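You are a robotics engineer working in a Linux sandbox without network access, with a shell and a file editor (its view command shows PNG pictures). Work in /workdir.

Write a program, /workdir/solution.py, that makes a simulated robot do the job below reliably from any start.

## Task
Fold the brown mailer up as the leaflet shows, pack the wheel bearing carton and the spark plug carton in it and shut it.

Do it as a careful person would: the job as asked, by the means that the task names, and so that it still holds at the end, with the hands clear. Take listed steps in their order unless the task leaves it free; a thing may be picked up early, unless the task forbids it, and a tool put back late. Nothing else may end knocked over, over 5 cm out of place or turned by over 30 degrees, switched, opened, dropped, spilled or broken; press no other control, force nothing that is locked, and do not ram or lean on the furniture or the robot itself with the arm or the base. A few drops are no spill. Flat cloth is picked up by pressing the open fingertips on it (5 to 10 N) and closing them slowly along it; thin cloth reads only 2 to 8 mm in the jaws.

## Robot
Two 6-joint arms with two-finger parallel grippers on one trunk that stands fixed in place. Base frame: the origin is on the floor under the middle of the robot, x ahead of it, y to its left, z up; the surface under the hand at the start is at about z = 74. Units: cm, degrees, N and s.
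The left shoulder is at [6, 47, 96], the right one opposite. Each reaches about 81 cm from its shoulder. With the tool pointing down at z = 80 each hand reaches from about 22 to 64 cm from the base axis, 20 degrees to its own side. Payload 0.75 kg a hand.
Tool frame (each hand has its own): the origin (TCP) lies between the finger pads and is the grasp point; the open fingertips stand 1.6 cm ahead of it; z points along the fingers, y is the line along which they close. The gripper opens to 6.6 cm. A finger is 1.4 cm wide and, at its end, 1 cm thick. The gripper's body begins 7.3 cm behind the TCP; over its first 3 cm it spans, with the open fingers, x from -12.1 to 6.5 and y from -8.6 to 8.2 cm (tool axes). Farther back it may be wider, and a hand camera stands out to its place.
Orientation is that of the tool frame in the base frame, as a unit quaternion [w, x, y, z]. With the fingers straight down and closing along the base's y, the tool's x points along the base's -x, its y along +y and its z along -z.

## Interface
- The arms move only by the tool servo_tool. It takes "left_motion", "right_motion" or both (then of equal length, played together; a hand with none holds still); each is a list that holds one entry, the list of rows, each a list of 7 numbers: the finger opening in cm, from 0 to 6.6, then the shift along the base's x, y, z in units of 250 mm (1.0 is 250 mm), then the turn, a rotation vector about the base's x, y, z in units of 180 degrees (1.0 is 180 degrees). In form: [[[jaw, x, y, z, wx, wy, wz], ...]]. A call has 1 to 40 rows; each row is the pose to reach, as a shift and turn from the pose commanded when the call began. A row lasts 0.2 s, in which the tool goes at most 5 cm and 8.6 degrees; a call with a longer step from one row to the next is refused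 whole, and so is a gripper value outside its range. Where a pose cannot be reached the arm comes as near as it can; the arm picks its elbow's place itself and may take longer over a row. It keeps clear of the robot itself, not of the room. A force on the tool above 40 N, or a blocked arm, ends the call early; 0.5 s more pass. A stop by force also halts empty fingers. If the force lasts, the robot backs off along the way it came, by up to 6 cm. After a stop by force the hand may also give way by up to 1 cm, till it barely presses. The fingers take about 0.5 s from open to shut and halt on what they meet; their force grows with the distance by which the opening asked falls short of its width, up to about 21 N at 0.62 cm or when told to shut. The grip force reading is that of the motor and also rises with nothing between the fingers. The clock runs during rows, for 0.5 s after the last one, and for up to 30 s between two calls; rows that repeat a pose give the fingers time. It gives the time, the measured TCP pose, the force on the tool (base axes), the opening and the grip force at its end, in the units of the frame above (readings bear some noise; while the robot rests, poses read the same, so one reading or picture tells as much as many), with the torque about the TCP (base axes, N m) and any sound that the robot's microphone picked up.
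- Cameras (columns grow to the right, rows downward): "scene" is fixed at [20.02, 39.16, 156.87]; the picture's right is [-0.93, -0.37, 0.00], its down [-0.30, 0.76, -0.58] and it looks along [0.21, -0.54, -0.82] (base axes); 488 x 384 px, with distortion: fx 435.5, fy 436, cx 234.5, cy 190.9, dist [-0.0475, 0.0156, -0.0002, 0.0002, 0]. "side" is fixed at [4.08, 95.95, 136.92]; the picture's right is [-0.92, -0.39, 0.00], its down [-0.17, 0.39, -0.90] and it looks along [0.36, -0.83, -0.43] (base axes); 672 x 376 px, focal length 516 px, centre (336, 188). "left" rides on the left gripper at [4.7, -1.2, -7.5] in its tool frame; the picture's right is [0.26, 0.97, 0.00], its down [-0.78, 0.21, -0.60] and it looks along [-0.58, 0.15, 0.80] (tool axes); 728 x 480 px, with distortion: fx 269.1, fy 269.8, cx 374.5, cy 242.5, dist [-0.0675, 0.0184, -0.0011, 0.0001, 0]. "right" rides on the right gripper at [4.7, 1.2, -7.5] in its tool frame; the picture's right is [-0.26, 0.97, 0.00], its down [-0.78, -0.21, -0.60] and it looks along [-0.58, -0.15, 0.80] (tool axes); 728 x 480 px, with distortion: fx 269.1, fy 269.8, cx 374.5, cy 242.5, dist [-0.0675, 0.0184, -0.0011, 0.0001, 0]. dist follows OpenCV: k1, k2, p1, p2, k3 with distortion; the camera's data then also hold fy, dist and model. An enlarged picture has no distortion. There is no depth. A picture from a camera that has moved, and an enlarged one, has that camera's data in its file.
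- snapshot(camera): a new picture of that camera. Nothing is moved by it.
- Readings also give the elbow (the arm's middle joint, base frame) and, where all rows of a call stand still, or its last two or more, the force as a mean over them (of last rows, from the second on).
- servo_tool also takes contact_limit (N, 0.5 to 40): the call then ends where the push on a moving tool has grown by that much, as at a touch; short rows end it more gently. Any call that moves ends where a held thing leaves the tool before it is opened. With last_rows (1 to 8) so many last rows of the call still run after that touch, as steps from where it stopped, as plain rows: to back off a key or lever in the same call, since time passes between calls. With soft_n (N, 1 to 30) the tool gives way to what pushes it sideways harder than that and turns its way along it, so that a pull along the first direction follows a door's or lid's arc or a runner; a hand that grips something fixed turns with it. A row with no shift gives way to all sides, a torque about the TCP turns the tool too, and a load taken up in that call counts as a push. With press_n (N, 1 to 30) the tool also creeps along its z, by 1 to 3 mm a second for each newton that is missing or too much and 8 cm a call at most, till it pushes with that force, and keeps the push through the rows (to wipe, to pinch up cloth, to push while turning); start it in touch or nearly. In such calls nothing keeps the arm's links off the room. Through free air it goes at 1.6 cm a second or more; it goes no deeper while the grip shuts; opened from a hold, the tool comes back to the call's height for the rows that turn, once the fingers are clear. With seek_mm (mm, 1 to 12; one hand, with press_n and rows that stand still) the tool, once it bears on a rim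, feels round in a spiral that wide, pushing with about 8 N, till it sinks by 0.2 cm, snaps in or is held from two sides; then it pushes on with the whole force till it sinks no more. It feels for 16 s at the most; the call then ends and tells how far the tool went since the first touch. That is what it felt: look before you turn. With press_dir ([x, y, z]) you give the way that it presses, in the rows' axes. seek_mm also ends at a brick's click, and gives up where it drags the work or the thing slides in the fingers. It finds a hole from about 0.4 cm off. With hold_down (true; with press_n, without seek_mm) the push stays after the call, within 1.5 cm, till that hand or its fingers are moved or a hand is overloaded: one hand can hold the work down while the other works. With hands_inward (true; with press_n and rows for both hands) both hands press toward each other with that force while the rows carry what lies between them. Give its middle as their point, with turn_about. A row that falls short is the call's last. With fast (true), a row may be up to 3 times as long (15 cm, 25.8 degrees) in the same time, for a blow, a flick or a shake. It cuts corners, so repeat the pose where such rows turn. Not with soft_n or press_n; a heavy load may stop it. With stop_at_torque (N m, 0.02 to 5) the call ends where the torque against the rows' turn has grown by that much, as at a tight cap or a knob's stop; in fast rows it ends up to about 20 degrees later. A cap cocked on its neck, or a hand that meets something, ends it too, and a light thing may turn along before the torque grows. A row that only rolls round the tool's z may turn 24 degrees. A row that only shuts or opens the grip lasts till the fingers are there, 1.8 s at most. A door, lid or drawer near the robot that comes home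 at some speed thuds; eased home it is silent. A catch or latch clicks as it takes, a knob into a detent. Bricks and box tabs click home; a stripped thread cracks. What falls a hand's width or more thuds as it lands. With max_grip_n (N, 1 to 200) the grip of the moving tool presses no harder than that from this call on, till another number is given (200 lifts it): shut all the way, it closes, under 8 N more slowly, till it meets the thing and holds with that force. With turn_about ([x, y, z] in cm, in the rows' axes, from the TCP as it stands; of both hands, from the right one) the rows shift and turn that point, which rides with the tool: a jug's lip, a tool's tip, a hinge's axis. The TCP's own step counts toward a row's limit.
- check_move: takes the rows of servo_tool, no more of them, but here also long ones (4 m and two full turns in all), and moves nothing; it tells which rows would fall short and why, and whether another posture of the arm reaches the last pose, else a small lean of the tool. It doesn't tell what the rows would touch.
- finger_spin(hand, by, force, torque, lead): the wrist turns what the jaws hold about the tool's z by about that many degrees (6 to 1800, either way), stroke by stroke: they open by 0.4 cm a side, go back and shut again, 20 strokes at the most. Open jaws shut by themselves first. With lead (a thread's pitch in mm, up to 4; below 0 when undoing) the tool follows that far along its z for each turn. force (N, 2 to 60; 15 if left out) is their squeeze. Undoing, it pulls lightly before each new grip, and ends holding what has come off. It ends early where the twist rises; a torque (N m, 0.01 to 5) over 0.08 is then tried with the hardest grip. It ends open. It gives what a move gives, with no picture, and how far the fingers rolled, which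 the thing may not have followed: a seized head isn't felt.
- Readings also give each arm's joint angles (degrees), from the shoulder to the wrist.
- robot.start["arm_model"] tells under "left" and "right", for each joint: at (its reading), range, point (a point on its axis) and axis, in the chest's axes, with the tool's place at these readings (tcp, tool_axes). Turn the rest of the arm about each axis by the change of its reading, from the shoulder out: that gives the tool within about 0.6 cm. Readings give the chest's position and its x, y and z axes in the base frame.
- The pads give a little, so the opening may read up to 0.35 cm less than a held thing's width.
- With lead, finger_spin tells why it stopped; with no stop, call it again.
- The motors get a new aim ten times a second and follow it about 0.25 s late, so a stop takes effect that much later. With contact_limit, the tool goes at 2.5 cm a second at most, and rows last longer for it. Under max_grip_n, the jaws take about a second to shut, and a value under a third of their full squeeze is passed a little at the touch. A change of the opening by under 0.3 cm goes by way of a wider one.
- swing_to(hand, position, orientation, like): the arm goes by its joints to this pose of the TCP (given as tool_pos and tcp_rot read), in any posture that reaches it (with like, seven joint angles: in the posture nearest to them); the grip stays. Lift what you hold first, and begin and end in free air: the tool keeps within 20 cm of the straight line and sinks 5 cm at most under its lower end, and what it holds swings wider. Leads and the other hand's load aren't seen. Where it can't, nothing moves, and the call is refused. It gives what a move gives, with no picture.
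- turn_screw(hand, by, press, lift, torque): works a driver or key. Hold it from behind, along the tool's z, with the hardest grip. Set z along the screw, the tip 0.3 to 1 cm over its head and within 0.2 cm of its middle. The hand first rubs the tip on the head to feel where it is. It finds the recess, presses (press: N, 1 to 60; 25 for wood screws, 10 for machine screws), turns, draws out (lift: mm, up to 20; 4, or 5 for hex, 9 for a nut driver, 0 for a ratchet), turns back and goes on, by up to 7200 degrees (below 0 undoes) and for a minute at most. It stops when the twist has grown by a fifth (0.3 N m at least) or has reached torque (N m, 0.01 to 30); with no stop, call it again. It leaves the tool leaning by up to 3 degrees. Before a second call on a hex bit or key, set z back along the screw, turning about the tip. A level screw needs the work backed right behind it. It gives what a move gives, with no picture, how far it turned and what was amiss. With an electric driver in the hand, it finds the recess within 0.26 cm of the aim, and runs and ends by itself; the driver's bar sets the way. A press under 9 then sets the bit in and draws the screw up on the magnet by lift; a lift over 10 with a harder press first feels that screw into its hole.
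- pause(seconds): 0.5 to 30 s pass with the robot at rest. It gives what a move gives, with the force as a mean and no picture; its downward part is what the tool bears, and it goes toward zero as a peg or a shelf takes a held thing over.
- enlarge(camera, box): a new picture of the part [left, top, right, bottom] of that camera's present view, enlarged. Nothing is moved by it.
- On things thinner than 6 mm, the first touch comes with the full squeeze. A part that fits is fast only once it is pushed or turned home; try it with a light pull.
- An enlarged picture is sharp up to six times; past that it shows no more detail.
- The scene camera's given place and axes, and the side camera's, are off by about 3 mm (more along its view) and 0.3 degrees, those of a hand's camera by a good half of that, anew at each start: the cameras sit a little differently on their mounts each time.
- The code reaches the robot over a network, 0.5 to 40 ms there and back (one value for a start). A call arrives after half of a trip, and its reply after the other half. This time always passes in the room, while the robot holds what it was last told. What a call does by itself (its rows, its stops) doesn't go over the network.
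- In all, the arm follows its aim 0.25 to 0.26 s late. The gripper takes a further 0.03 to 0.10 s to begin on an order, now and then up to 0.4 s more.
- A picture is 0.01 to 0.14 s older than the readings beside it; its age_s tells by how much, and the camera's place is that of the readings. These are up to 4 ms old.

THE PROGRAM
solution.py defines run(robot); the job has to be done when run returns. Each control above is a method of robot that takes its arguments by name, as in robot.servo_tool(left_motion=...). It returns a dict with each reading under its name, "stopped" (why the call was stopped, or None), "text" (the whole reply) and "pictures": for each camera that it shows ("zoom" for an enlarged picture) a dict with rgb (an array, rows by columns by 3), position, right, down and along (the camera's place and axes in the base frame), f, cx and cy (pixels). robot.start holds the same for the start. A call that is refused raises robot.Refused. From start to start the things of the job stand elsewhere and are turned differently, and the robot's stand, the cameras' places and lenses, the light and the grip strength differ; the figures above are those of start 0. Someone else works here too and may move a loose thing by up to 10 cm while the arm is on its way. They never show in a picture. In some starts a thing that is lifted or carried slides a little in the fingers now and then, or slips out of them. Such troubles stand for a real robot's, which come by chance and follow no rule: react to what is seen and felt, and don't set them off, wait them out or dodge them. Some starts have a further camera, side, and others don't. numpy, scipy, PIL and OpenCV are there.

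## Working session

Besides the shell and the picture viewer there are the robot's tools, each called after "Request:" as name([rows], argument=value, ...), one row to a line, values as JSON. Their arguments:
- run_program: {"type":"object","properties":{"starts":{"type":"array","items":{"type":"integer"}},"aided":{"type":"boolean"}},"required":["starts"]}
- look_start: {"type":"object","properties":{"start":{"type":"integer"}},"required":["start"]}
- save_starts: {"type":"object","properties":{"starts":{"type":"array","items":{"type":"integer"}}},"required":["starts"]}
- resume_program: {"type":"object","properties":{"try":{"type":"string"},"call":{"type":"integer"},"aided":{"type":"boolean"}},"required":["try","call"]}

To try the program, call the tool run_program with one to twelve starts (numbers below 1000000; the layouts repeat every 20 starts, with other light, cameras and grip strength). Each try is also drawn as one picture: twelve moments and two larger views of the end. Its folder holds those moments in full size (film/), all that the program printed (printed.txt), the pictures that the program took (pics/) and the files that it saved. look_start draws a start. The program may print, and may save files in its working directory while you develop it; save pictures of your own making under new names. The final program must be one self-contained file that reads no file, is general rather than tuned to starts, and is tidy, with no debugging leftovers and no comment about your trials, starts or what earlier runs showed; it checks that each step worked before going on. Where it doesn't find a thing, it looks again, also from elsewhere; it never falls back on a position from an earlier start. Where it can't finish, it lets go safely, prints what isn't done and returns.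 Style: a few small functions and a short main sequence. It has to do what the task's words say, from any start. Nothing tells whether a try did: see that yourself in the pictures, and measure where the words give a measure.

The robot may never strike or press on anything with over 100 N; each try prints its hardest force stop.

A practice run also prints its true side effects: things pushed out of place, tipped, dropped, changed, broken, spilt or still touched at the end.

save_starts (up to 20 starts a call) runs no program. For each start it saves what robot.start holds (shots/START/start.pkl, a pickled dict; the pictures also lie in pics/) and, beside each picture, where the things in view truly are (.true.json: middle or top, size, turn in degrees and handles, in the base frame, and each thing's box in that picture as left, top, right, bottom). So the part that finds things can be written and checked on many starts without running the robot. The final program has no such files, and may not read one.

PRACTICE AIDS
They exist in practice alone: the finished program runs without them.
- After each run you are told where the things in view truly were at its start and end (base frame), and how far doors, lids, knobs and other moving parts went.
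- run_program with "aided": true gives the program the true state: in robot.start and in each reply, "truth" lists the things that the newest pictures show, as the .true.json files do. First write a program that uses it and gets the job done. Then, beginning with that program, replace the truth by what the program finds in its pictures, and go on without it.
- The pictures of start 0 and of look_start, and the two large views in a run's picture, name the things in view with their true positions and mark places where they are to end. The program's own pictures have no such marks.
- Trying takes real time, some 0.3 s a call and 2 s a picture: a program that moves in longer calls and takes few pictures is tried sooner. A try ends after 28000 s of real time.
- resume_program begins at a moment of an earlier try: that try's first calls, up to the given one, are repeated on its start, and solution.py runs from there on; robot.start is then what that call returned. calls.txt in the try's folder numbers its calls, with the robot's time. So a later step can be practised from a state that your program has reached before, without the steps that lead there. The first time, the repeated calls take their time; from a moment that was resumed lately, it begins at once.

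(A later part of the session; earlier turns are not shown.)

View /workdir/pics/m.png

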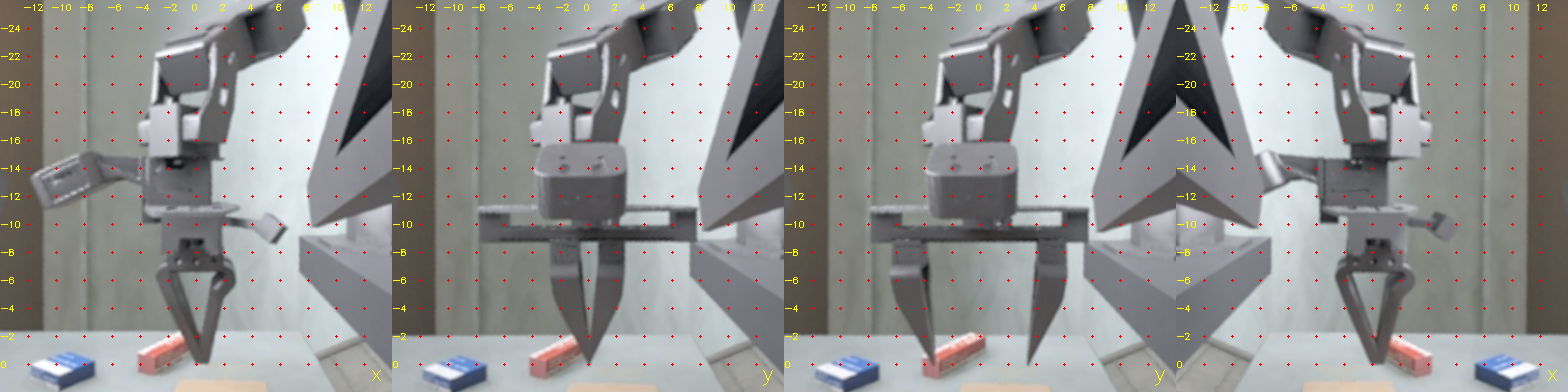

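```bash
cd /workdir && ls && ls dev && cat mk.sh p.sh && cat dev/base.py dev/kin.py dev/mot.py dev/x.py
```

```text
__pycache__
calfit.pkl
dev
geo.py
mk.sh
mont.py
p.sh
pics
plot.py
rect.py
runs
shots
solution.py
start0
t.py
top.py
base.py
e1.py
e2.py
e3.py
e4.py
e5.py
e6.py
e7.py
e8.py
e9.py
kin.py
mot.py
old_base.py
vis.py
x.py
#!/bin/bash
cd /workdir; (for f in "$@"; do cat dev/$f.py; done) > solution.py; python3 -m py_compile solution.py
#!/bin/bash
# p.sh [run] : printed text of last (or given) run
d=$(ls -d /workdir/runs/${1:-[0-9]}* | sort -V | tail -1); echo $d; grep -v '^ *$' $d/printed.txt | cut -c1-${2:-200}
import numpy as np, json, pickle, cv2
from scipy.spatial.transform import Rotation as Rot
np.set_printoptions(precision=2,suppress=True,linewidth=200)
A=np.array
def unit(v):
    v=A(v,float); return v/np.linalg.norm(v)
def rv(v): return Rot.from_rotvec(v,degrees=True).as_matrix()
def vr(R): return Rot.from_matrix(R).as_rotvec(degrees=True)
def frame(z,y):
    z=unit(z); y=unit(A(y,float)-z*np.dot(y,z)); return np.c_[np.cross(y,z),y,z]
def framex(z,x):
    z=unit(z); x=unit(A(x,float)-z*np.dot(x,z)); return np.c_[x,np.cross(z,x),z]
SIDE={'left':1,'right':-1}
UP=A([0,0,1.])
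def rx(a): return rv([a,0,0])
def ry(a): return rv([0,a,0])
def rz(a): return rv([0,0,a])
FLANGE=A([[0,0,1.],[0,1,0],[-1,0,0]])
def fk(h,q,full=False):
    s=SIDE[h]; S=A([6,47.*s,96])
    R1=rz(-s*q[0]); R2=R1@ry(q[1]); E=S+R2@[6,0,30]
    R3=R2@ry(q[2]-90); W=E+R3@[30,0,0]
    R4=R3@rx(-s*q[3]); R5=R4@ry(q[4]); R=R5@rx(-s*q[5])@FLANGE
    p=W+20*R[:,2]
    if full: return p,R,A([S,S,E,W,W,W]),A([-s*UP,R1[:,1],R1[:,1],-s*R3[:,0],R4[:,1],-s*R[:,2]])
    return p,R
def ik(h,p,R):
    s=SIDE[h]; d=p-20*R[:,2]-[6,47.*s,96]; r=np.hypot(d[0],d[1]); D=np.linalg.norm(d); L=np.hypot(6,30)
    az=np.degrees(np.arctan2(d[1],d[0]))
    a=np.degrees(np.arccos(np.clip((L*L+D*D-900)/(2*L*D),-1,1))); g=np.degrees(np.arccos(np.clip((D*D-L*L-900)/(60*L),-1,1)))
    q1=90-np.degrees(np.arctan2(d[2],r))-a-11.31; q2=g+11.31
    M=(rz(az)@ry(q1+q2-90)).T@R@FLANGE.T
    return A([-s*az,q1,q2,-s*np.degrees(np.arctan2(M[1,0],-M[2,0])),np.degrees(np.arccos(np.clip(M[0,0],-1,1))),-s*np.degrees(np.arctan2(M[0,1],M[0,2]))]),D
def joints(r,h): return np.delete(A(r[h+'_joint angles']),2)
def aim(h,p,lean,roll=0):
    """tool frame at p: lean=(x,y) degrees the fingers point toward; roll from natural"""
    z=rv([lean[1],-lean[0],0])@-UP
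    out=A(p,float)-[6,47.*SIDE[h],0]; out[2]=0
    return rv([lean[1],-lean[0],0])@framex(-UP,-out)@rz(roll)
TIP=1.6
def reading(r,h):
    w,x,y,z=r[h+'_tcp_rot']; return A(r[h+'_tool_pos']),Rot.from_quat([x,y,z,w]).as_matrix()
class Arm:
    def __init__(s,h,r):
        s.h=h; s.off=np.zeros(6); s.cam=np.zeros(6); s.cmd=reading(r,h); s.slack=np.zeros(6); s.free=True
        s.jaw=float(np.clip(r[h+'_opening'],0,6.6)); s.read(r,1); s.goal=s.pose(); s.q=s.now.copy()
    def lag(s,q,slack):
        r=np.hypot(*(fk(s.h,q,True)[2][3]-[6,47*SIDE[s.h],0])[:2])
        return A([.2,.34+.019*r,.42,.18,.3,.22])*slack-A([0,.06+.0305*r,.27,0,0,0])
    def read(s,r,gain):
        s.now=q=ik(s.h,*reading(r,s.h))[0]; s.opening=r[s.h+'_opening']; s.force=A(r[s.h+'_force']); s.grip=r[s.h+'_finger_force']
        _,_,O,axes=fk(s.h,q,True); s.tau=t=((np.cross((O[3]-O)/100,s.force)+r[s.h+'_torque'])*axes).sum(1)
        slack=s.slack.copy(); slack[1]=(.8-t[1])*.5/(.34+.019*np.hypot(*(O[3]-O[0])[:2])); slack[2]=(.1-t[2])/1.3; slack[4]=-t[4]/.29
        s.seen=slack; p,R=fk(s.h,q+s.lag(q,slack)); s.drift=np.r_[p-s.cmd[0],vr(R@s.cmd[1].T)]
        s.cmd=(s.cmd[0]+gain*s.drift[:3],rv(gain*s.drift[3:])@s.cmd[1])
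    def pose(s):
        p,R=fk(s.h,s.now+s.off); return p+TIP*R[:,2],R
    def camera(s):
        p,R=fk(s.h,s.now+s.off); return hom(R,p)@mount(s.h)@hom(rv(s.cam[3:]),s.cam[:3])
    def order(s,p,R,tense=False):
        q,D=ik(s.h,p-TIP*R[:,2],R); q=q-s.off
        if D>60.2 or q[4]>124 or q[4]<8 or abs(q[5])>172 or abs(q[3])>170 or q[1]>68: print('REACH',s.h,q,D)
        slack=np.clip(s.slack+(q-s.q)/.05,-1,1)
        if tense: return fk(s.h,s.q+s.lag(s.q,slack*.85+s.slack*.15))
        s.slack=slack; s.q=q
        return fk(s.h,q+s.lag(q,slack))
    def error(s):
        p,R=s.pose(); return np.r_[s.goal[0]-p,vr(s.goal[1]@R.T)]
class Bot:
    def __init__(s,robot):
        s.robot=robot; s.r=robot.start; s.arm={h:Arm(h,s.r) for h in SIDE}; s.cams=dict(robot.start['pictures']); s.truth={}; s.note(s.r)
    def note(s,r): s.truth.update({t['name']:t for t in r.get('truth',[])})
    def go(s,step=2.0,hold=0,turn=6.5,free=True,**kw):
        paths={}
        for h,a in s.arm.items():
            w=kw.pop(h,None)
            if w is None: continue
            L=paths[h]=[(*a.goal,a.jaw)]
            for q in [w] if isinstance(w,tuple) else w:
                L.append(tuple(c if v is None else A(v,float) for v,c in zip((*q,None,None),L[-1])))
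        n=max(map(len,paths.values())); rows={h:[] for h in paths}
        for L in paths.values(): L+=[L[-1]]*(n-len(L))
        for i in range(n-1):
            k=int(np.ceil(max(max(np.linalg.norm(L[i+1][0]-L[i][0])/step,np.linalg.norm(vr(L[i+1][1]@L[i][1].T))/turn,1e-3) for L in paths.values())))
            for h,L in paths.items():
                a,b=L[i],L[i+1]; d=vr(b[1]@a[1].T)
                rows[h]+=[(a[0]+t*(b[0]-a[0]),rv(d*t)@a[1],float(b[2])) for t in np.arange(1,k+1)/k]
        cmds={h:[(*s.arm[h].cmd,0)]+([(*s.arm[h].order(*L[0][:2],True),L[0][2])] if step<1 else [])+[(*s.arm[h].order(p,R),j) for p,R,j in L+[L[-1]]*hold] for h,L in rows.items()}
        fine={h:[] for h in cmds}
        for i in range(len(cmds[h:=next(iter(cmds))])-1):
            k=int(np.ceil(max(max(np.linalg.norm(L[i+1][0]-L[i][0])/4.9,np.linalg.norm(vr(L[i+1][1]@L[i][1].T))/8.4,1e-3) for L in cmds.values())))
            for h,L in cmds.items():
                a,b=L[i],L[i+1]; d=vr(b[1]@a[1].T)
                fine[h]+=[(a[0]+t*(b[0]-a[0]),rv(d*t)@a[1],b[2]) for t in np.arange(1,k+1)/k]
        for i in range(0,len(fine[h]),40):
            args={h+'_motion':[[[j,*((p-s.arm[h].cmd[0])/25).tolist(),*(vr(R@s.arm[h].cmd[1].T)/180).tolist()] for p,R,j in L[i:i+40]]] for h,L in fine.items()}
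            s.r=s.robot.servo_tool(**args,**kw); s.note(s.r)
            short=[l for l in s.r['text'].split('\n') if 'short' in l]; bad=bool(s.r['stopped'] or short)
            for h,a in s.arm.items():
                if h in fine:
                    p,R,a.jaw=fine[h][i:i+40][-1]; a.cmd=(p,R); a.goal=rows[h][-1][:2]; a.free=free
                    if bad: a.slack*=0
                    a.read(s.r,1 if bad else .5*free)
                    if free or bad: a.q=a.now.copy()
                    if bad: a.goal=a.pose()
                else: a.read(s.r,0)
            if bad: print('STOP',s.r['stopped'],short); return False
        return True
    def settle(s,*hs,tol=.1,n=3):
        for _ in range(n):
            todo={h:(None,) for h in hs if np.linalg.norm(s.arm[h].error()[:3])>tol}
            if todo: s.go(**todo)
    def show(s,tag,hs=('left','right')):
        o=tag+' t%.0f'%s.r['t']
        for h in hs:
            a=s.arm[h]; o+=f" |{h[0]} {a.pose()[0].round(1)} e{-a.error()[:3].round(2)} d{a.drift[:3].round(1)} F{a.force.round()} j{a.opening:.1f}"
        print(o)
    def zoom(s,cam,P,rad):
        c=s.cams[cam]; x,y=project(c,A(P,float)); r=rad/((P-c['position'])@c['along'])*c['f']; H,W=c['rgb'].shape[:2]
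        x=np.clip(x,r*W/H,W-r*W/H); y=np.clip(y,r,H-r)
        r=s.robot.enlarge(camera=cam,box=[int(v) for v in [max(0,x-r*W/H),max(0,y-r),min(W,x+r*W/H),min(H,y+r)]]); s.note(r); return r['pictures']['zoom']
    def snap(s,cam):
        r=s.robot.snapshot(camera=cam); s.note(r); return r['pictures'][cam]
    def angles(s,*ns):
        st=true_state(s.truth); print('   ',{k:round(float(v),1) for k,v in st.items() if k in('x','y','yaw') or abs(v)>.5}); return st
def park(b,*hs): 
    b.go(**{h:(p:=A([28,34.*SIDE[h],100]),aim(h,p,(0,0))) for h in hs},step=4.5)
OFFS={18:([0.12,-0.19,0.1,0.53,-0.66,-2.82],[1.28,0.14,0.33,-2.15,-1.92,-0.6]),4:([-0.05,0.17,-0.19,0.22,-0.03,-2.69],[-0.22,-0.18,0.61,1.04,-0.92,1.98])}
def setup(robot,s):
    b=Bot(robot)
    for a,o in zip(b.arm.values(),OFFS[s]): a.off=A(o); a.goal=a.pose()
    return b
def near(h,p,R,alts=(0,180)):
    return min((R@rz(a) for a in alts),key=lambda R:abs(ik(h,p,R)[0][5]+ik(h,p,R)[0][3]*.5))
def cs(a): return np.cos(np.radians(a)),np.sin(np.radians(a))
def touch(b,h,p,depth=.2,R=None,jaw=None):
    p=A(p,float); b.go(**{h:(p+3*UP,R,jaw)},step=3.5)
    for z in (1.6,.7): b.go(**{h:(p+z*UP,)},step=.7)
    b.go(**{h:(p-depth*UP,)},step=.4,free=False)
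def which(robot):
    m=[t for t in robot.start['truth'] if t['name']=='brown mailer'][0]; return 18 if abs(m['yaw']+94)<2 else 4
def pad(): print(' \n'*1200)
```

```bash
cd /workdir && cat dev/vis.py dev/e8.py dev/e9.py; cat mont.py; ls runs
```

```text
TABLE=74.0; THICK=0.16
def mirror(half): return half+[(-u,v) for u,v in half[::-1]]
PANELS={'base':(None,(0,0),(1,0),mirror([(8.58,-4.6),(8.58,4.6)])),
 'front':('base',(0,-4.6),(-1,0),mirror([(0.01,-9.4),(0.6,-9.6),(0.95,-10.0),(1.08,-10.45),(8.34,-10.45),(8.34,-4.6)])),
 'back':('base',(0,4.6),(1,0),mirror([(8.34,4.6),(8.34,10.5)])),
 'lid':('back',(0,10.5),(1,0),mirror([(7.77,10.5),(7.77,19.45)])),
 'tuck':('lid',(0,19.45),(1,0),mirror([(7.36,19.45),(7.36,22.6),(7.18,23.5),(6.7,24.2),(6.0,24.65),(5.2,24.8)]))}
for s,k in ((1,'R'),(-1,'L')):
    for n,par,u,poly in (('outer','base',8.58,[(8.58,-4.65),(14.47,-4.65),(14.47,4.65),(8.58,4.65)]),
        ('top','outer'+k,14.47,[(14.47,-4.38),(14.96,-4.36),(14.96,4.36),(14.47,4.38)]),
        ('inner','top'+k,14.96,[(14.96,-4.36),(20.62,-4.08),(20.62,4.08),(14.96,4.36)]),
        ('fear','front',8.34,[(8.34,-10.3),(10.0,-10.22),(12.47,-8.75),(12.47,-5.2),(12.05,-4.8),(8.34,-4.8)]),
        ('bear','back',8.34,[(8.34,4.8),(12.05,4.8),(12.47,5.2),(12.47,8.75),(10.0,10.22),(8.34,10.3)]),
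        ('wing','lid',7.77,[(7.77,10.7),(8.6,10.85),(9.5,11.2),(10.3,11.7),(11.2,12.4),(12.0,13.3),(12.82,14.45),(12.82,17.15),(7.77,18.95)])):
        PANELS[n+k]=(par,(s*u,0),(0,-s),[(s*a,b) for a,b in poly][::s])
def hom(R,p):
    T=np.eye(4); T[:3,:3]=R; T[:3,3]=p; return T
def app(T,P): return A(P,float)@T[:3,:3].T+T[:3,3]
def place(st):
    T={}
    for n,(par,at,ax,_) in PANELS.items():
        if par is None: T[n]=hom(rz(st['yaw']),[st['x'],st['y'],TABLE+THICK/2]); continue
        R=rv(A([*ax,0.])*st.get(n,0)); o=A([*at,0.]); T[n]=T[par]@hom(R,o-R@o)
    return T
def cam_pose(c): return hom(np.c_[c['right'],c['down'],c['along']],c['position'])
def project(c,P,T=None):
    T=cam_pose(c) if T is None else T
    d=(P-T[:3,3])@T[:3,:3]; z=np.maximum(d[...,2],1e-3); x=d[...,0]/z; y=d[...,1]/z
    k1,k2,p1,p2,_=c.get('dist',[0]*5); r=np.minimum(x*x+y*y,4); g=1+k1*r+k2*r*r
    return np.stack([(x*g+2*p1*x*y+p2*(r+2*x*x))*c['f']+c['cx'],(y*g+p1*(r+2*y*y)+2*p2*x*y)*c.get('fy',c['f'])+c['cy']],-1)
def outline(n,step=0.5):
    poly=A(PANELS[n][3],float); P=[];D=[]
    for a,b in zip(poly,np.roll(poly,-1,0)):
        L=np.linalg.norm(b-a); k=max(1,int(round(L/step)))
        for t in (np.arange(k)+.5)/k: P.append([*(a+t*(b-a)),0]); D.append([*((b-a)/L),0])
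    return A(P),A(D)
EDGES={n:outline(n) for n in PANELS}
def cardness(rgb):
    f=cv2.GaussianBlur(rgb.astype('f'),(0,0),0.7); return (f[...,0]-0.6*f[...,1]-0.4*f[...,2])/(f.sum(-1)+40)
def sample(im,xy): 
    s=xy.shape[:-1]; xy=xy.reshape(s[0],-1,2).astype('f')
    return cv2.remap(im,xy[...,0],xy[...,1],1,borderMode=cv2.BORDER_CONSTANT,borderValue=(np.nan,)*3).reshape(s+im.shape[2:])
def draw(c,st,T=None,sc=2):
    im=cv2.resize(c['rgb'][...,::-1],None,fx=sc,fy=sc,interpolation=cv2.INTER_CUBIC)
    for n,M in place(st).items():
        for p in project(c,app(M,EDGES[n][0]),T): 
            if np.abs(p).max()<1e4: cv2.circle(im,tuple(((p+.5)*sc).astype(int)),1,(0,0,255),-1)
    return im
from scipy.optimize import least_squares
FINGER=A([(sx*x,y,z) for sx in(-1,1) for x,y,z in((.5,0,1.6),(.5,.13,1.6),(2.1,.45,-3.6),(2.1,2.55,-3.6),(2.9,.6,-5.3),(2.9,2.8,-5.3),(2.3,.6,-7.0),(2.3,2.8,-7.0))])
def mount(h):
    s=SIDE[h]; x=unit([.256*s,.9667,0]); z=unit([-.5765,.153*s,.8025]); return hom(frame(z,np.cross(z,x)),[4.7,-1.25*s,-7.56])
def finger_mask(c,h,jaw):
    m=np.zeros(c['rgb'].shape[:2],np.uint8)
    for s in(-1,1):
        P=(FINGER+[0,jaw/2,0])*[1,s,1]; P=P[P[:,2]>-6]
        P=np.concatenate([a+(P-a)*t for a in P for t in(0,.33,.66)])
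        cv2.fillConvexPoly(m,cv2.convexHull(project(c,P,mount(h)).astype(np.int32)),1)
    return cv2.dilate(m,np.ones((9,9),np.uint8))>0
def silhouette(c,T,st):
    """model edge points on the outer contour: panel, local point, pixel, outward normal"""
    H,W=c['rgb'].shape[:2]; m=np.zeros((2*H,2*W),np.uint8); M=place(st); out=[]
    for n in PANELS:
        poly=A(PANELS[n][3],float); Q=np.concatenate([poly+(np.roll(poly,-1,0)-poly)*t for t in np.arange(6)/6],1).reshape(-1,2)
        P=app(M[n],np.c_[Q,Q[:,0]*0]); P=P[(P-T[:3,3])@T[:3,2]>1]
        if len(P)>2: cv2.fillPoly(m,[np.round((project(c,P,T)+.25)*2*8).astype(np.int32)],1,shift=3)
    m=m.astype('f')
    for n in PANELS:
        P,D=EDGES[n]; best=None
        for side in(-1,1):
            L=P+[0,0,side*THICK/2]; a=project(c,app(M[n],L),T)
            if best is None:
                d=project(c,app(M[n],L+D*.05),T)-a; d/=np.linalg.norm(d,axis=1)[:,None]+1e-9; N=np.c_[d[:,1],-d[:,0]]
                o=project(c,app(M[n],L+np.c_[D[:,1],-D[:,0],D[:,2]]*.05),T)-a; N*=np.sign((o*N).sum(1))[:,None]
                best=(L,a)
            else:
                k=((a-best[1])*N).sum(1)[:,None]>0; L=np.where(k,L,best[0]); a=np.where(k,a,best[1])
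        e=sample(m,np.nan_to_num((a[:,None]+N[:,None]*A([2,4,6])[:,None]+.25)*2)).max(1)
        ok=(e==0)&((app(M[n],L)-T[:3,3])@T[:3,2]>3)
        out+=[(n,L[ok],a[ok],N[ok])]
    return out
def match(v,T,st,reach):
    res=[]; t=np.arange(-reach-3,reach+3.1,1.0)
    for n,L,a,N in silhouette(v['pic'],T,st):
        if not len(L): continue
        pr=sample(v['card'],a[:,None]+N[:,None]*t[:,None])
        g=(pr[:,1:-5]+pr[:,2:-4]-pr[:,4:-2]-pr[:,5:-1])/2
        g=np.nan_to_num(g); i=np.argmax(g*(1-.4*(t[3:-3]/reach)**2),1); k=np.arange(len(i)); j=np.clip(i,1,g.shape[1]-2)
        den=g[k,j-1]-2*g[k,j]+g[k,j+1]; off=t[3:-3][j]+np.clip((g[k,j-1]-g[k,j+1])/2/np.minimum(den,-1e-6),-1,1)
        ok=(g[k,i]>.025)&(i==j)&np.isfinite(pr[:,len(t)//2])
        if ok.any(): res.append((n,L[ok],(a+N*off[:,None])[ok],N[ok]))
    return res
def view(pic,h=None,jaw=0):
    card=cardness(pic['rgb'])
    if h: card[finger_mask(pic,h,jaw)]=np.nan
    return dict(pic=pic,card=card,h=h)
def fit(views,model,x,sigma,reaches=(30,20,12,6,3)):
    x=A(x,float); x0=x.copy()
    for reach in reaches:
        st,Ts=model(x); ms=[match(v,T,st,reach) for v,T in zip(views,Ts)]
        def resid(x):
            st,Ts=model(x); M=place(st); r=[np.zeros(0)]
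            for v,T,m in zip(views,Ts,ms):
                if m: r.append(((project(v['pic'],np.concatenate([app(M[n],L) for n,L,_,_ in m]),T)-np.concatenate([k[2] for k in m]))*np.concatenate([k[3] for k in m])).sum(1))
            return np.concatenate(r)
        r=resid(x); J=np.stack([(resid(x+d*sigma*1e-3)-r)*1e3 for d in np.eye(len(x))],1); dx=np.zeros(len(x))
        for it in range(12):
            sc=max(reach/6,.6)*max(1,3-it*.4); w=.15/(1+((r+J@dx)/sc)**2)/max(1,sc)**2
            Hs=J.T*w@J+np.eye(len(x)); dx=-np.linalg.solve(Hs,J.T@(w*r)+(x-x0)/sigma)
        x=x+dx*sigma
    r=resid(x)
    return x,dict(n=len(r),inl=int((abs(r)<1).sum()),rms=np.sqrt(np.mean(np.minimum(r*r,1))) if len(r) else 9,sd=np.sqrt(np.diag(np.linalg.inv(Hs)))*sigma)
def true_state(tr):
    m=tr['brown mailer']; yaw=np.radians(m['yaw']); 
    names={'front wall':'front','back wall':'back','lid':'lid','tuck flap':'tuck'}
    for s,k in(('left','L'),('right','R')): names.update({f'{s} {a}':b+k for a,b in(('outer wall','outer'),('wall top','top'),('inner wall','inner'),('front ear','fear'),('back ear','bear'),('lid wing','wing'))})
    st=dict(x=m['centre'][0],y=m['centre'][1],yaw=m['yaw']); piv=[]
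    for n,t in tr.items():
        k=names.get(n[13:])
        if k: st[k]=t['now']; piv.append((k,t['pivot']))
    mid={'front':(0,-4.6),'back':(0,4.6),'lid':(0,10.5),'tuck':(0,19.46)}
    for s,k in((1,'R'),(-1,'L')): mid.update({'outer'+k:(8.58*s,0),'top'+k:(14.47*s,0),'inner'+k:(14.96*s,0),'fear'+k:(8.34*s,-7.59),'bear'+k:(8.34*s,7.6),'wing'+k:(7.77*s,14.88)})
    def f(x):
        M=place({**st,'x':x[0],'y':x[1],'yaw':x[2]}); return np.r_[x[0]-st['x'],x[1]-st['y'],(x[2]-st['yaw'])*.1,np.ravel([app(M[k],[*mid[k],0])[:2]-p[:2] for k,p in piv])]
    x=least_squares(f,[st['x'],st['y'],st['yaw']],loss='cauchy',f_scale=.1).x
    st.update(x=x[0],y=x[1],yaw=x[2]); return st
def run(robot):
    b=setup(robot,18); a=b.arm['right']
    def state(z=True,tag=''):
        global W,D,st
        if z: b.zoom('scene',A([30,-6,77.]),13)
        print(tag,'t%.0f'%b.r['t'],end=''); st=b.angles(); M=place(st)['base']; W=lambda u,v,z:app(M,[u,v,z-THICK/2]); D=lambda *d:M[:3,:3]@d
    state()
    p=W(-10,-2,3); touch(b,'left',W(-10,-2,.16),.5,aim('left',p,(5,-20)),0)
    state()
    for name,v0,tests in (('bearR',7,((60,0),(90,0),(90,0),(90,25),(120,0),(150,0),(170,0),(170,25))),('fearR',-7,((170,0),(170,0),(170,0)))):
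        jaw=6.6; H=8.34; L=4.13
        def at(t,r,tilt,j,dz=0):
            c,s=cs(tilt); R=near('right',W(12,v0,3),frame(D(-s,0,-c),D(1,0,0))); y=R[:,1]*np.sign(R[:,1]@D(1,0,0)); c,s=cs(t)
            return W(H+r*c+.08*s,v0,r*s+dz)-y*j/2,R,j
        for pre in (.35,.35,.45,.5):
            print('==',pre); state(False); j=5.1-pre
            p,R,_=at(0,L+.4,3,jaw); touch(b,'right',p,.1,R,jaw)
            b.go(right=at(0,L-pre,3,j,-.1),free=False)
            b.go(right=[at(t,L-pre-t*.005,3+t*.4,j) for t in (7,15,25,35,45)],step=.5,free=False); state(False)
            if st[name]>30: break
            b.go(right=[at(45,L+2,3,j),at(30,L+3,3,jaw)])
        else: continue
        now=45
        for ang,wait in tests:
            b.go(right=[at(t,np.interp(t,(45,70),(L-.6,2.8)),np.interp(t,(45,90),(21,3)),j) for t in [*np.arange(now,ang,10),ang]],step=.7)
            if wait: b.note(robot.pause(seconds=wait))
            state(ang>100,tag=f'held {ang}')
            b.go(right=[at(t,2.8,np.interp(t,(45,90),(21,3)),j) for t in [*np.arange(ang,30,-15),30]],step=1); state(False,tag='free'); now=45
        b.note(robot.pause(seconds=28)); state()
        b.go(right=[at(20,L+2,3,j),at(45,L+6,3,j)])
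    pad()
def run(robot):
    b=setup(robot,18); out=[]
    pl=A([34,14,93.]); Rl=framex(unit([0,-1,-.55]),-UP)
    b.go(left=(pl,Rl,6.6),step=4)
    for yaw,jaw in ((0,0),(90,0),(90,6.6),(180,0)):
        p=A([34,-10,80.]); R=rz(yaw)@frame(-UP,[0,1,0])
        b.go(right=(p,R,jaw),step=4,hold=3)
        out.append((b.snap('left'),b.arm['left'].camera(),b.arm['right'].pose(),jaw,b.arm['right'].now+b.arm['right'].off))
    pickle.dump(out,open('g.pkl','wb')); pad()
import sys,glob,cv2,numpy as np,os
# mont.py [run] pattern cols width [start end]
a=sys.argv[1:]
run=sorted(glob.glob('/workdir/runs/*'),key=lambda s:int(os.path.basename(s).split('_')[0]))[-1] if a[0]=='-' else glob.glob(f'/workdir/runs/{a[0]}_*')[0]
fs=sorted(f for p in a[1].split(',') for f in glob.glob(f'{run}/{p}.png')+glob.glob(f'{run}/{p}.jpg')); fs=[f for f in fs if '/000_' not in f]
cols=int(a[2]);W=int(a[3])
if len(a)>4: fs=eval('fs['+a[4]+']')
ims=[]
for f in fs:
    im=cv2.imread(f); s=min(W/im.shape[1],W*.79/im.shape[0]); im=cv2.resize(im,None,fx=s,fy=s,interpolation=cv2.INTER_AREA if s<1 else cv2.INTER_CUBIC)
    cv2.putText(im,os.path.basename(f)[:-4],(4,16),0,.5,(0,255,255),1); ims.append(im)
H=max(i.shape[0] for i in ims)
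out=np.zeros((H*((len(ims)+cols-1)//cols),W*cols,3),np.uint8)
for k,i in enumerate(ims): out[k//cols*H:k//cols*H+i.shape[0],k%cols*W:k%cols*W+i.shape[1]]=i[:,:W]
cv2.imwrite('/workdir/pics/m.png',out); print(run,len(fs),out.shape)
002_start5
003_start13
004_start13
005_start18
005_start4
006_start4
007_start4
008_start18
009_start18
010_start18
011_start18
012_start18
012_start4
013_start18
013_start29
013_start4
014_start18
015_start18
016_start18
017_start18
018_start18
019_start18
```

View /workdir/start0/pics/000_scene.png

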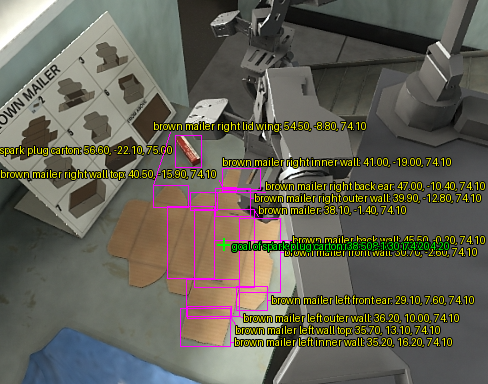

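```bash
cd /workdir && cat top.py && python3 top.py 0 1 2 3 4 5 6 7 8 9 10 11 12 13 14 15 16 17 18 19; ls pics; python3 - <<'E'
import pickle,json,glob
t=json.load(open(glob.glob('/workdir/shots/18/pics/*scene*.true.json')[0]))
for k in (t if isinstance(t,list) else t['things'] if 'things' in t else t.items()): print(k)
E
```

```text
import sys,pickle,json,glob
exec(open('dev/base.py').read());exec(open('dev/kin.py').read());exec(open('dev/vis.py').read())
ims=[]
for s in map(int,sys.argv[1:]):
    d=pickle.load(open(f'shots/{s}/start.pkl','rb')); sc=4
    X,Y=np.meshgrid(np.arange(80,5,-1/sc),np.arange(50,-50,-1/sc),indexing='ij'); P=np.stack([X,Y,X*0+74],-1); out=np.zeros(X.shape+(3,))
    for cam in('side','scene'):
        if cam in d['pictures']:
            c=d['pictures'][cam]; im=sample(c['rgb'].astype('f'),project(c,P)); out=np.where(np.isfinite(im),im,out)
    im=np.ascontiguousarray(out[...,::-1]).astype('u1')
    for x in range(10,80,10): cv2.line(im,(0,(80-x)*sc),(8,(80-x)*sc),(0,255,255)); cv2.putText(im,str(x),(9,(80-x)*sc+4),0,.35,(0,255,255))
    for y in range(-40,50,20): cv2.putText(im,str(y),((50-y)*sc-8,10),0,.35,(0,255,255))
    cv2.putText(im,f's{s}',(350,290),0,.6,(0,0,255),2); ims.append(im)
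while len(ims)%4: ims.append(ims[0]*0)
cv2.imwrite('pics/m.png',np.vstack([np.hstack(ims[i:i+4]) for i in range(0,len(ims),4)]))
m.png
rect.png
rect0.png
scenes_a.png
scenes_b.png
z.png
{'name': 'brown mailer', 'centre': [33.3, -0.6, 74.1], 'size': [17.1, 9.2, 0.2], 'yaw': -94.0, 'tilt': 0, 'foot_top_z': [74.0, 74.2], 'box': [258, 213, 351, 282]}
{'name': 'wheel bearing carton', 'centre': [47.2, -22.3, 74.8], 'size': [4.3, 4.3, 1.6], 'yaw': 144.0, 'tilt': 0, 'foot_top_z': [74.0, 75.6], 'box': [172, 207, 194, 227]}
{'name': 'brown mailer inside', 'top': [33.7, -0.6, 74.2], 'size': [13.2, 6.6], 'yaw': -94.0}
{'name': 'spark plug carton', 'centre': [37.2, -27.0, 75.0], 'size': [8.8, 2.2, 2.0], 'yaw': 60.0, 'tilt': 0, 'foot_top_z': [74.0, 76.0], 'box': [200, 172, 215, 203]}
{'name': 'brown mailer back wall', 'centre': [40.8, -1.1, 74.1], 'moves': 'turns', 'axis': [-0.07, -1.0, 0.0], 'pivot': [37.9, -0.9, 74.1], 'now': -0.0, 'shut_open': [90.0, 0.0], 'box': [236, 231, 316, 297]}
{'name': 'brown mailer left outer wall', 'centre': [34.0, 10.9, 74.1], 'moves': 'turns', 'axis': [1.0, -0.07, 0.0], 'pivot': [33.8, 7.9, 74.1], 'now': -0.0, 'shut_open': [90.0, 0.0], 'box': [317, 260, 375, 303]}
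{'name': 'brown mailer left back ear', 'centre': [41.3, 9.2, 74.1], 'handles': [[41.0, 10.6, 74.1]], 'moves': 'turns', 'axis': [1.0, -0.07, 0.0], 'pivot': [41.4, 7.2, 74.1], 'now': 0.0, 'shut_open': [90.0, 0.0], 'box': [293, 281, 330, 307]}
{'name': 'brown mailer right inner wall', 'centre': [32.1, -18.4, 74.1], 'handles': [[31.9, -20.6, 74.1]], 'moves': 'turns', 'axis': [-1.0, 0.07, 0.0], 'pivot': [32.3, -15.5, 74.1], 'now': -0.0, 'shut_open': [90.0, 0.0], 'box': [227, 186, 272, 213]}
{'name': 'brown mailer front wall', 'centre': [25.8, -0.1, 74.1], 'moves': 'turns', 'axis': [0.07, 1.0, 0.0], 'pivot': [28.7, -0.3, 74.1], 'now': 0.0, 'shut_open': [90.0, 0.0], 'box': [293, 203, 371, 259]}
{'name': 'brown mailer left wall top', 'centre': [34.2, 14.1, 74.1], 'moves': 'turns', 'axis': [1.0, -0.07, 0.0], 'pivot': [34.2, 13.8, 74.1], 'now': -0.0, 'shut_open': [90.0, 0.0], 'box': [341, 279, 376, 304]}
{'name': 'brown mailer left front ear', 'centre': [26.6, 10.2, 74.1], 'handles': [[27.1, 11.6, 74.1]], 'moves': 'turns', 'axis': [1.0, -0.07, 0.0], 'pivot': [26.2, 8.2, 74.1], 'now': -0.0, 'shut_open': [90.0, 0.0], 'box': [352, 247, 381, 272]}
{'name': 'brown mailer right wall top', 'centre': [32.3, -15.3, 74.1], 'moves': 'turns', 'axis': [-1.0, 0.07, 0.0], 'pivot': [32.3, -15.1, 74.1], 'now': -0.0, 'shut_open': [90.0, 0.0], 'box': [241, 198, 274, 214]}
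{'name': 'brown mailer right lid wing', 'centre': [47.6, -11.5, 74.1], 'handles': [[48.3, -13.7, 74.1]], 'moves': 'turns', 'axis': [-1.0, 0.07, 0.0], 'pivot': [47.6, -9.3, 74.1], 'now': 0.0, 'shut_open': [90.0, 0.0], 'box': [196, 238, 237, 263]}
{'name': 'brown mailer left inner wall', 'centre': [34.4, 17.2, 74.1], 'handles': [[34.6, 19.3, 74.1]], 'moves': 'turns', 'axis': [1.0, -0.07, 0.0], 'pivot': [34.3, 14.3, 74.1], 'now': -0.0, 'shut_open': [90.0, 0.0], 'box': [343, 281, 401, 325]}
{'name': 'brown mailer lid', 'centre': [48.2, -1.6, 74.1], 'moves': 'turns', 'axis': [-0.07, -1.0, 0.0], 'pivot': [43.7, -1.3, 74.1], 'now': -0.0, 'shut_open': [90.0, 0.0], 'box': [200, 245, 290, 319]}
{'name': 'brown mailer right back ear', 'centre': [39.9, -11.4, 74.1], 'handles': [[39.5, -12.8, 74.1]], 'moves': 'turns', 'axis': [-1.0, 0.07, 0.0], 'pivot': [40.3, -9.4, 74.1], 'now': 0.0, 'shut_open': [90.0, 0.0], 'box': [231, 221, 258, 242]}
```

View /workdir/pics/m.png

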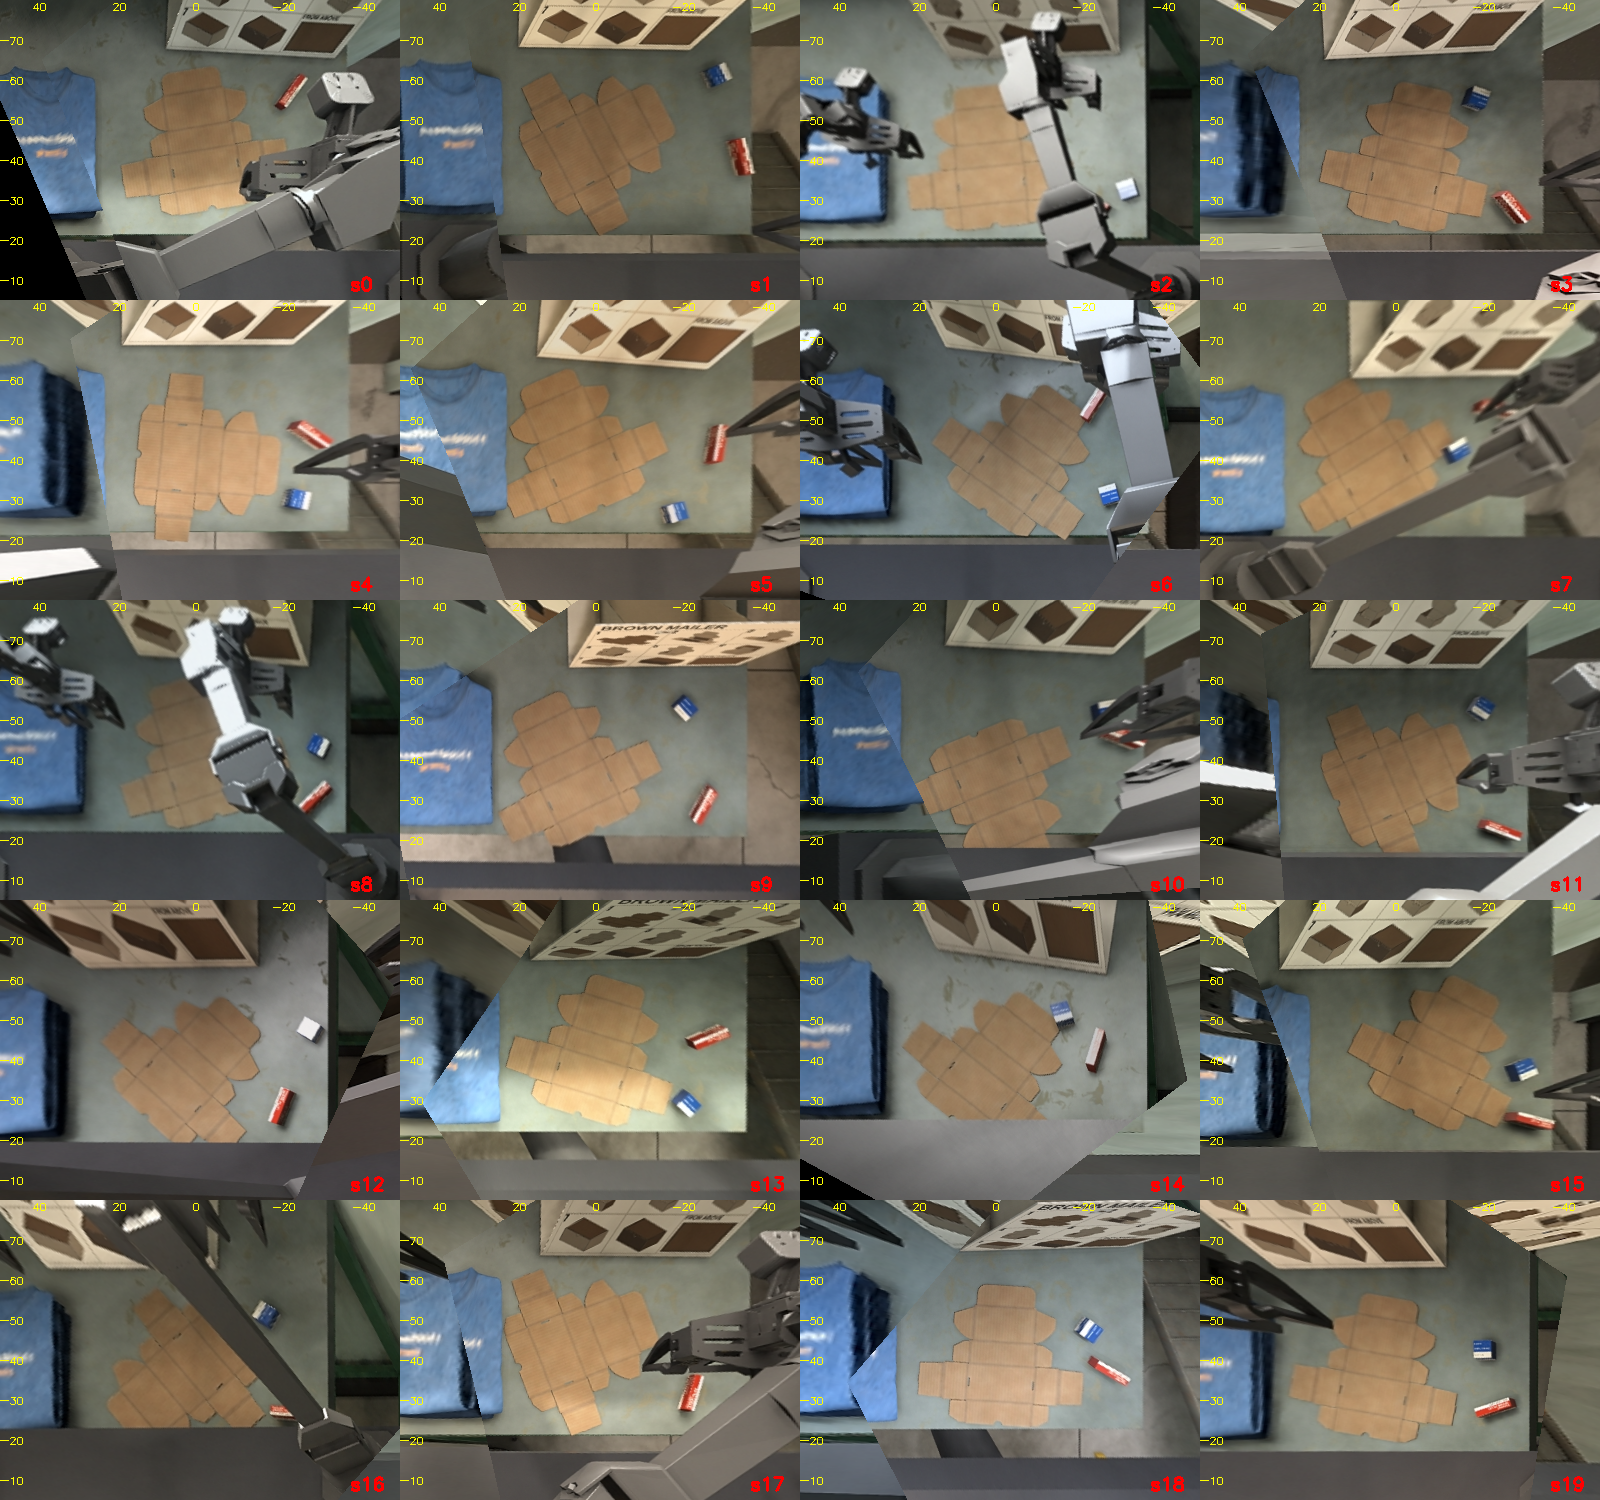

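```bash
cd /workdir && python3 - <<'E'
import pickle
d=pickle.load(open('shots/18/start.pkl','rb'))
print(d.keys())
for h in ('left','right'):
    m=d['arm_model'][h]
    print(h, m if not isinstance(m,dict) else {k:v for k,v in m.items()})
E
tail -5 runs/018_start18/calls.txt | cut -c1-300; ls runs/018_start18; grep -c . runs/018_start18/calls.txt
```

```text
dict_keys(['stopped', 'text', 't', 'left_tool_pos', 'left_tcp_rot', 'left_force', 'left_torque', 'left_opening', 'left_finger_force', 'left_joint angles', 'left_elbow', 'right_tool_pos', 'right_tcp_rot', 'right_force', 'right_torque', 'right_opening', 'right_finger_force', 'right_joint angles', 'right_elbow', 'chest position', 'chest axes', 'pictures', 'arm_model'])
left {'at': [56.12, 39.69, 0.0, 35.64, 0.0, 105.51, 55.97], 'range': [[-175.0, 175.0], [-104.0, 70.0], [0.0, 0.0], [2.0, 178.0], [-175.0, 175.0], [-105.0, 126.0], [-175.0, 175.0]], 'point': [[6.0, 47.0, -4.8], [6.0, 47.0, 0.0], [6.0, 47.0, 0.0], [19.23, 27.29, 19.28], [30.02, 11.23, 24.35], [35.41, 3.2, 26.88], [35.33, 3.33, 16.41]], 'axis': [[0.0, 0.0, -1.0], [0.8302, 0.5575, 0.0], [0.0, 0.0, 0.0], [0.8302, 0.5575, 0.0], [-0.5393, 0.8031, -0.2533], [0.8302, 0.5575, 0.0001], [0.0081, -0.0122, 0.9999]], 'slides': [False, False, False, False, False, False, False], 'tcp': [35.26, 3.44, 6.91], 'tool_axes': [[-1.0, 0.0017, 0.0073], [0.0018, 0.9999, 0.0122], [-0.0073, 0.0122, -0.9999]]}
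right {'at': [21.58, 11.69, 0.0, 88.53, 0.1, 80.51, 21.43], 'range': [[-175.0, 175.0], [-104.0, 70.0], [0.0, 0.0], [2.0, 178.0], [-175.0, 175.0], [-105.0, 126.0], [-175.0, 175.0]], 'point': [[6.0, -47.0, -4.81], [6.0, -47.0, 0.0], [6.0, -47.0, 0.0], [17.08, -42.62, 28.17], [35.38, -35.38, 24.62], [44.53, -31.76, 22.85], [44.4, -31.8, 12.37]], 'axis': [[0.0, 0.0, 1.0], [-0.3677, 0.9299, 0.0], [0.0, 0.0, 0.0], [-0.3677, 0.9299, 0.0], [0.9152, 0.3619, -0.1775], [-0.3674, 0.93, 0.0018], [-0.0126, -0.0031, -0.9999]], 'slides': [False, False, False, False, False, False, False], 'tcp': [44.29, -31.82, 2.87], 'tool_axes': [[-0.9999, -0.0014, 0.0118], [-0.0015, 1.0, -0.0031], [-0.0118, -0.0031, -0.9999]]}
65 182.1 s enlarge
66 184.9 s servo_tool
67 213.4 s pause
68 213.4 s enlarge
69 215.2 s servo_tool
calls.txt
film
film.png
pics
printed.txt
solution.py
69
```

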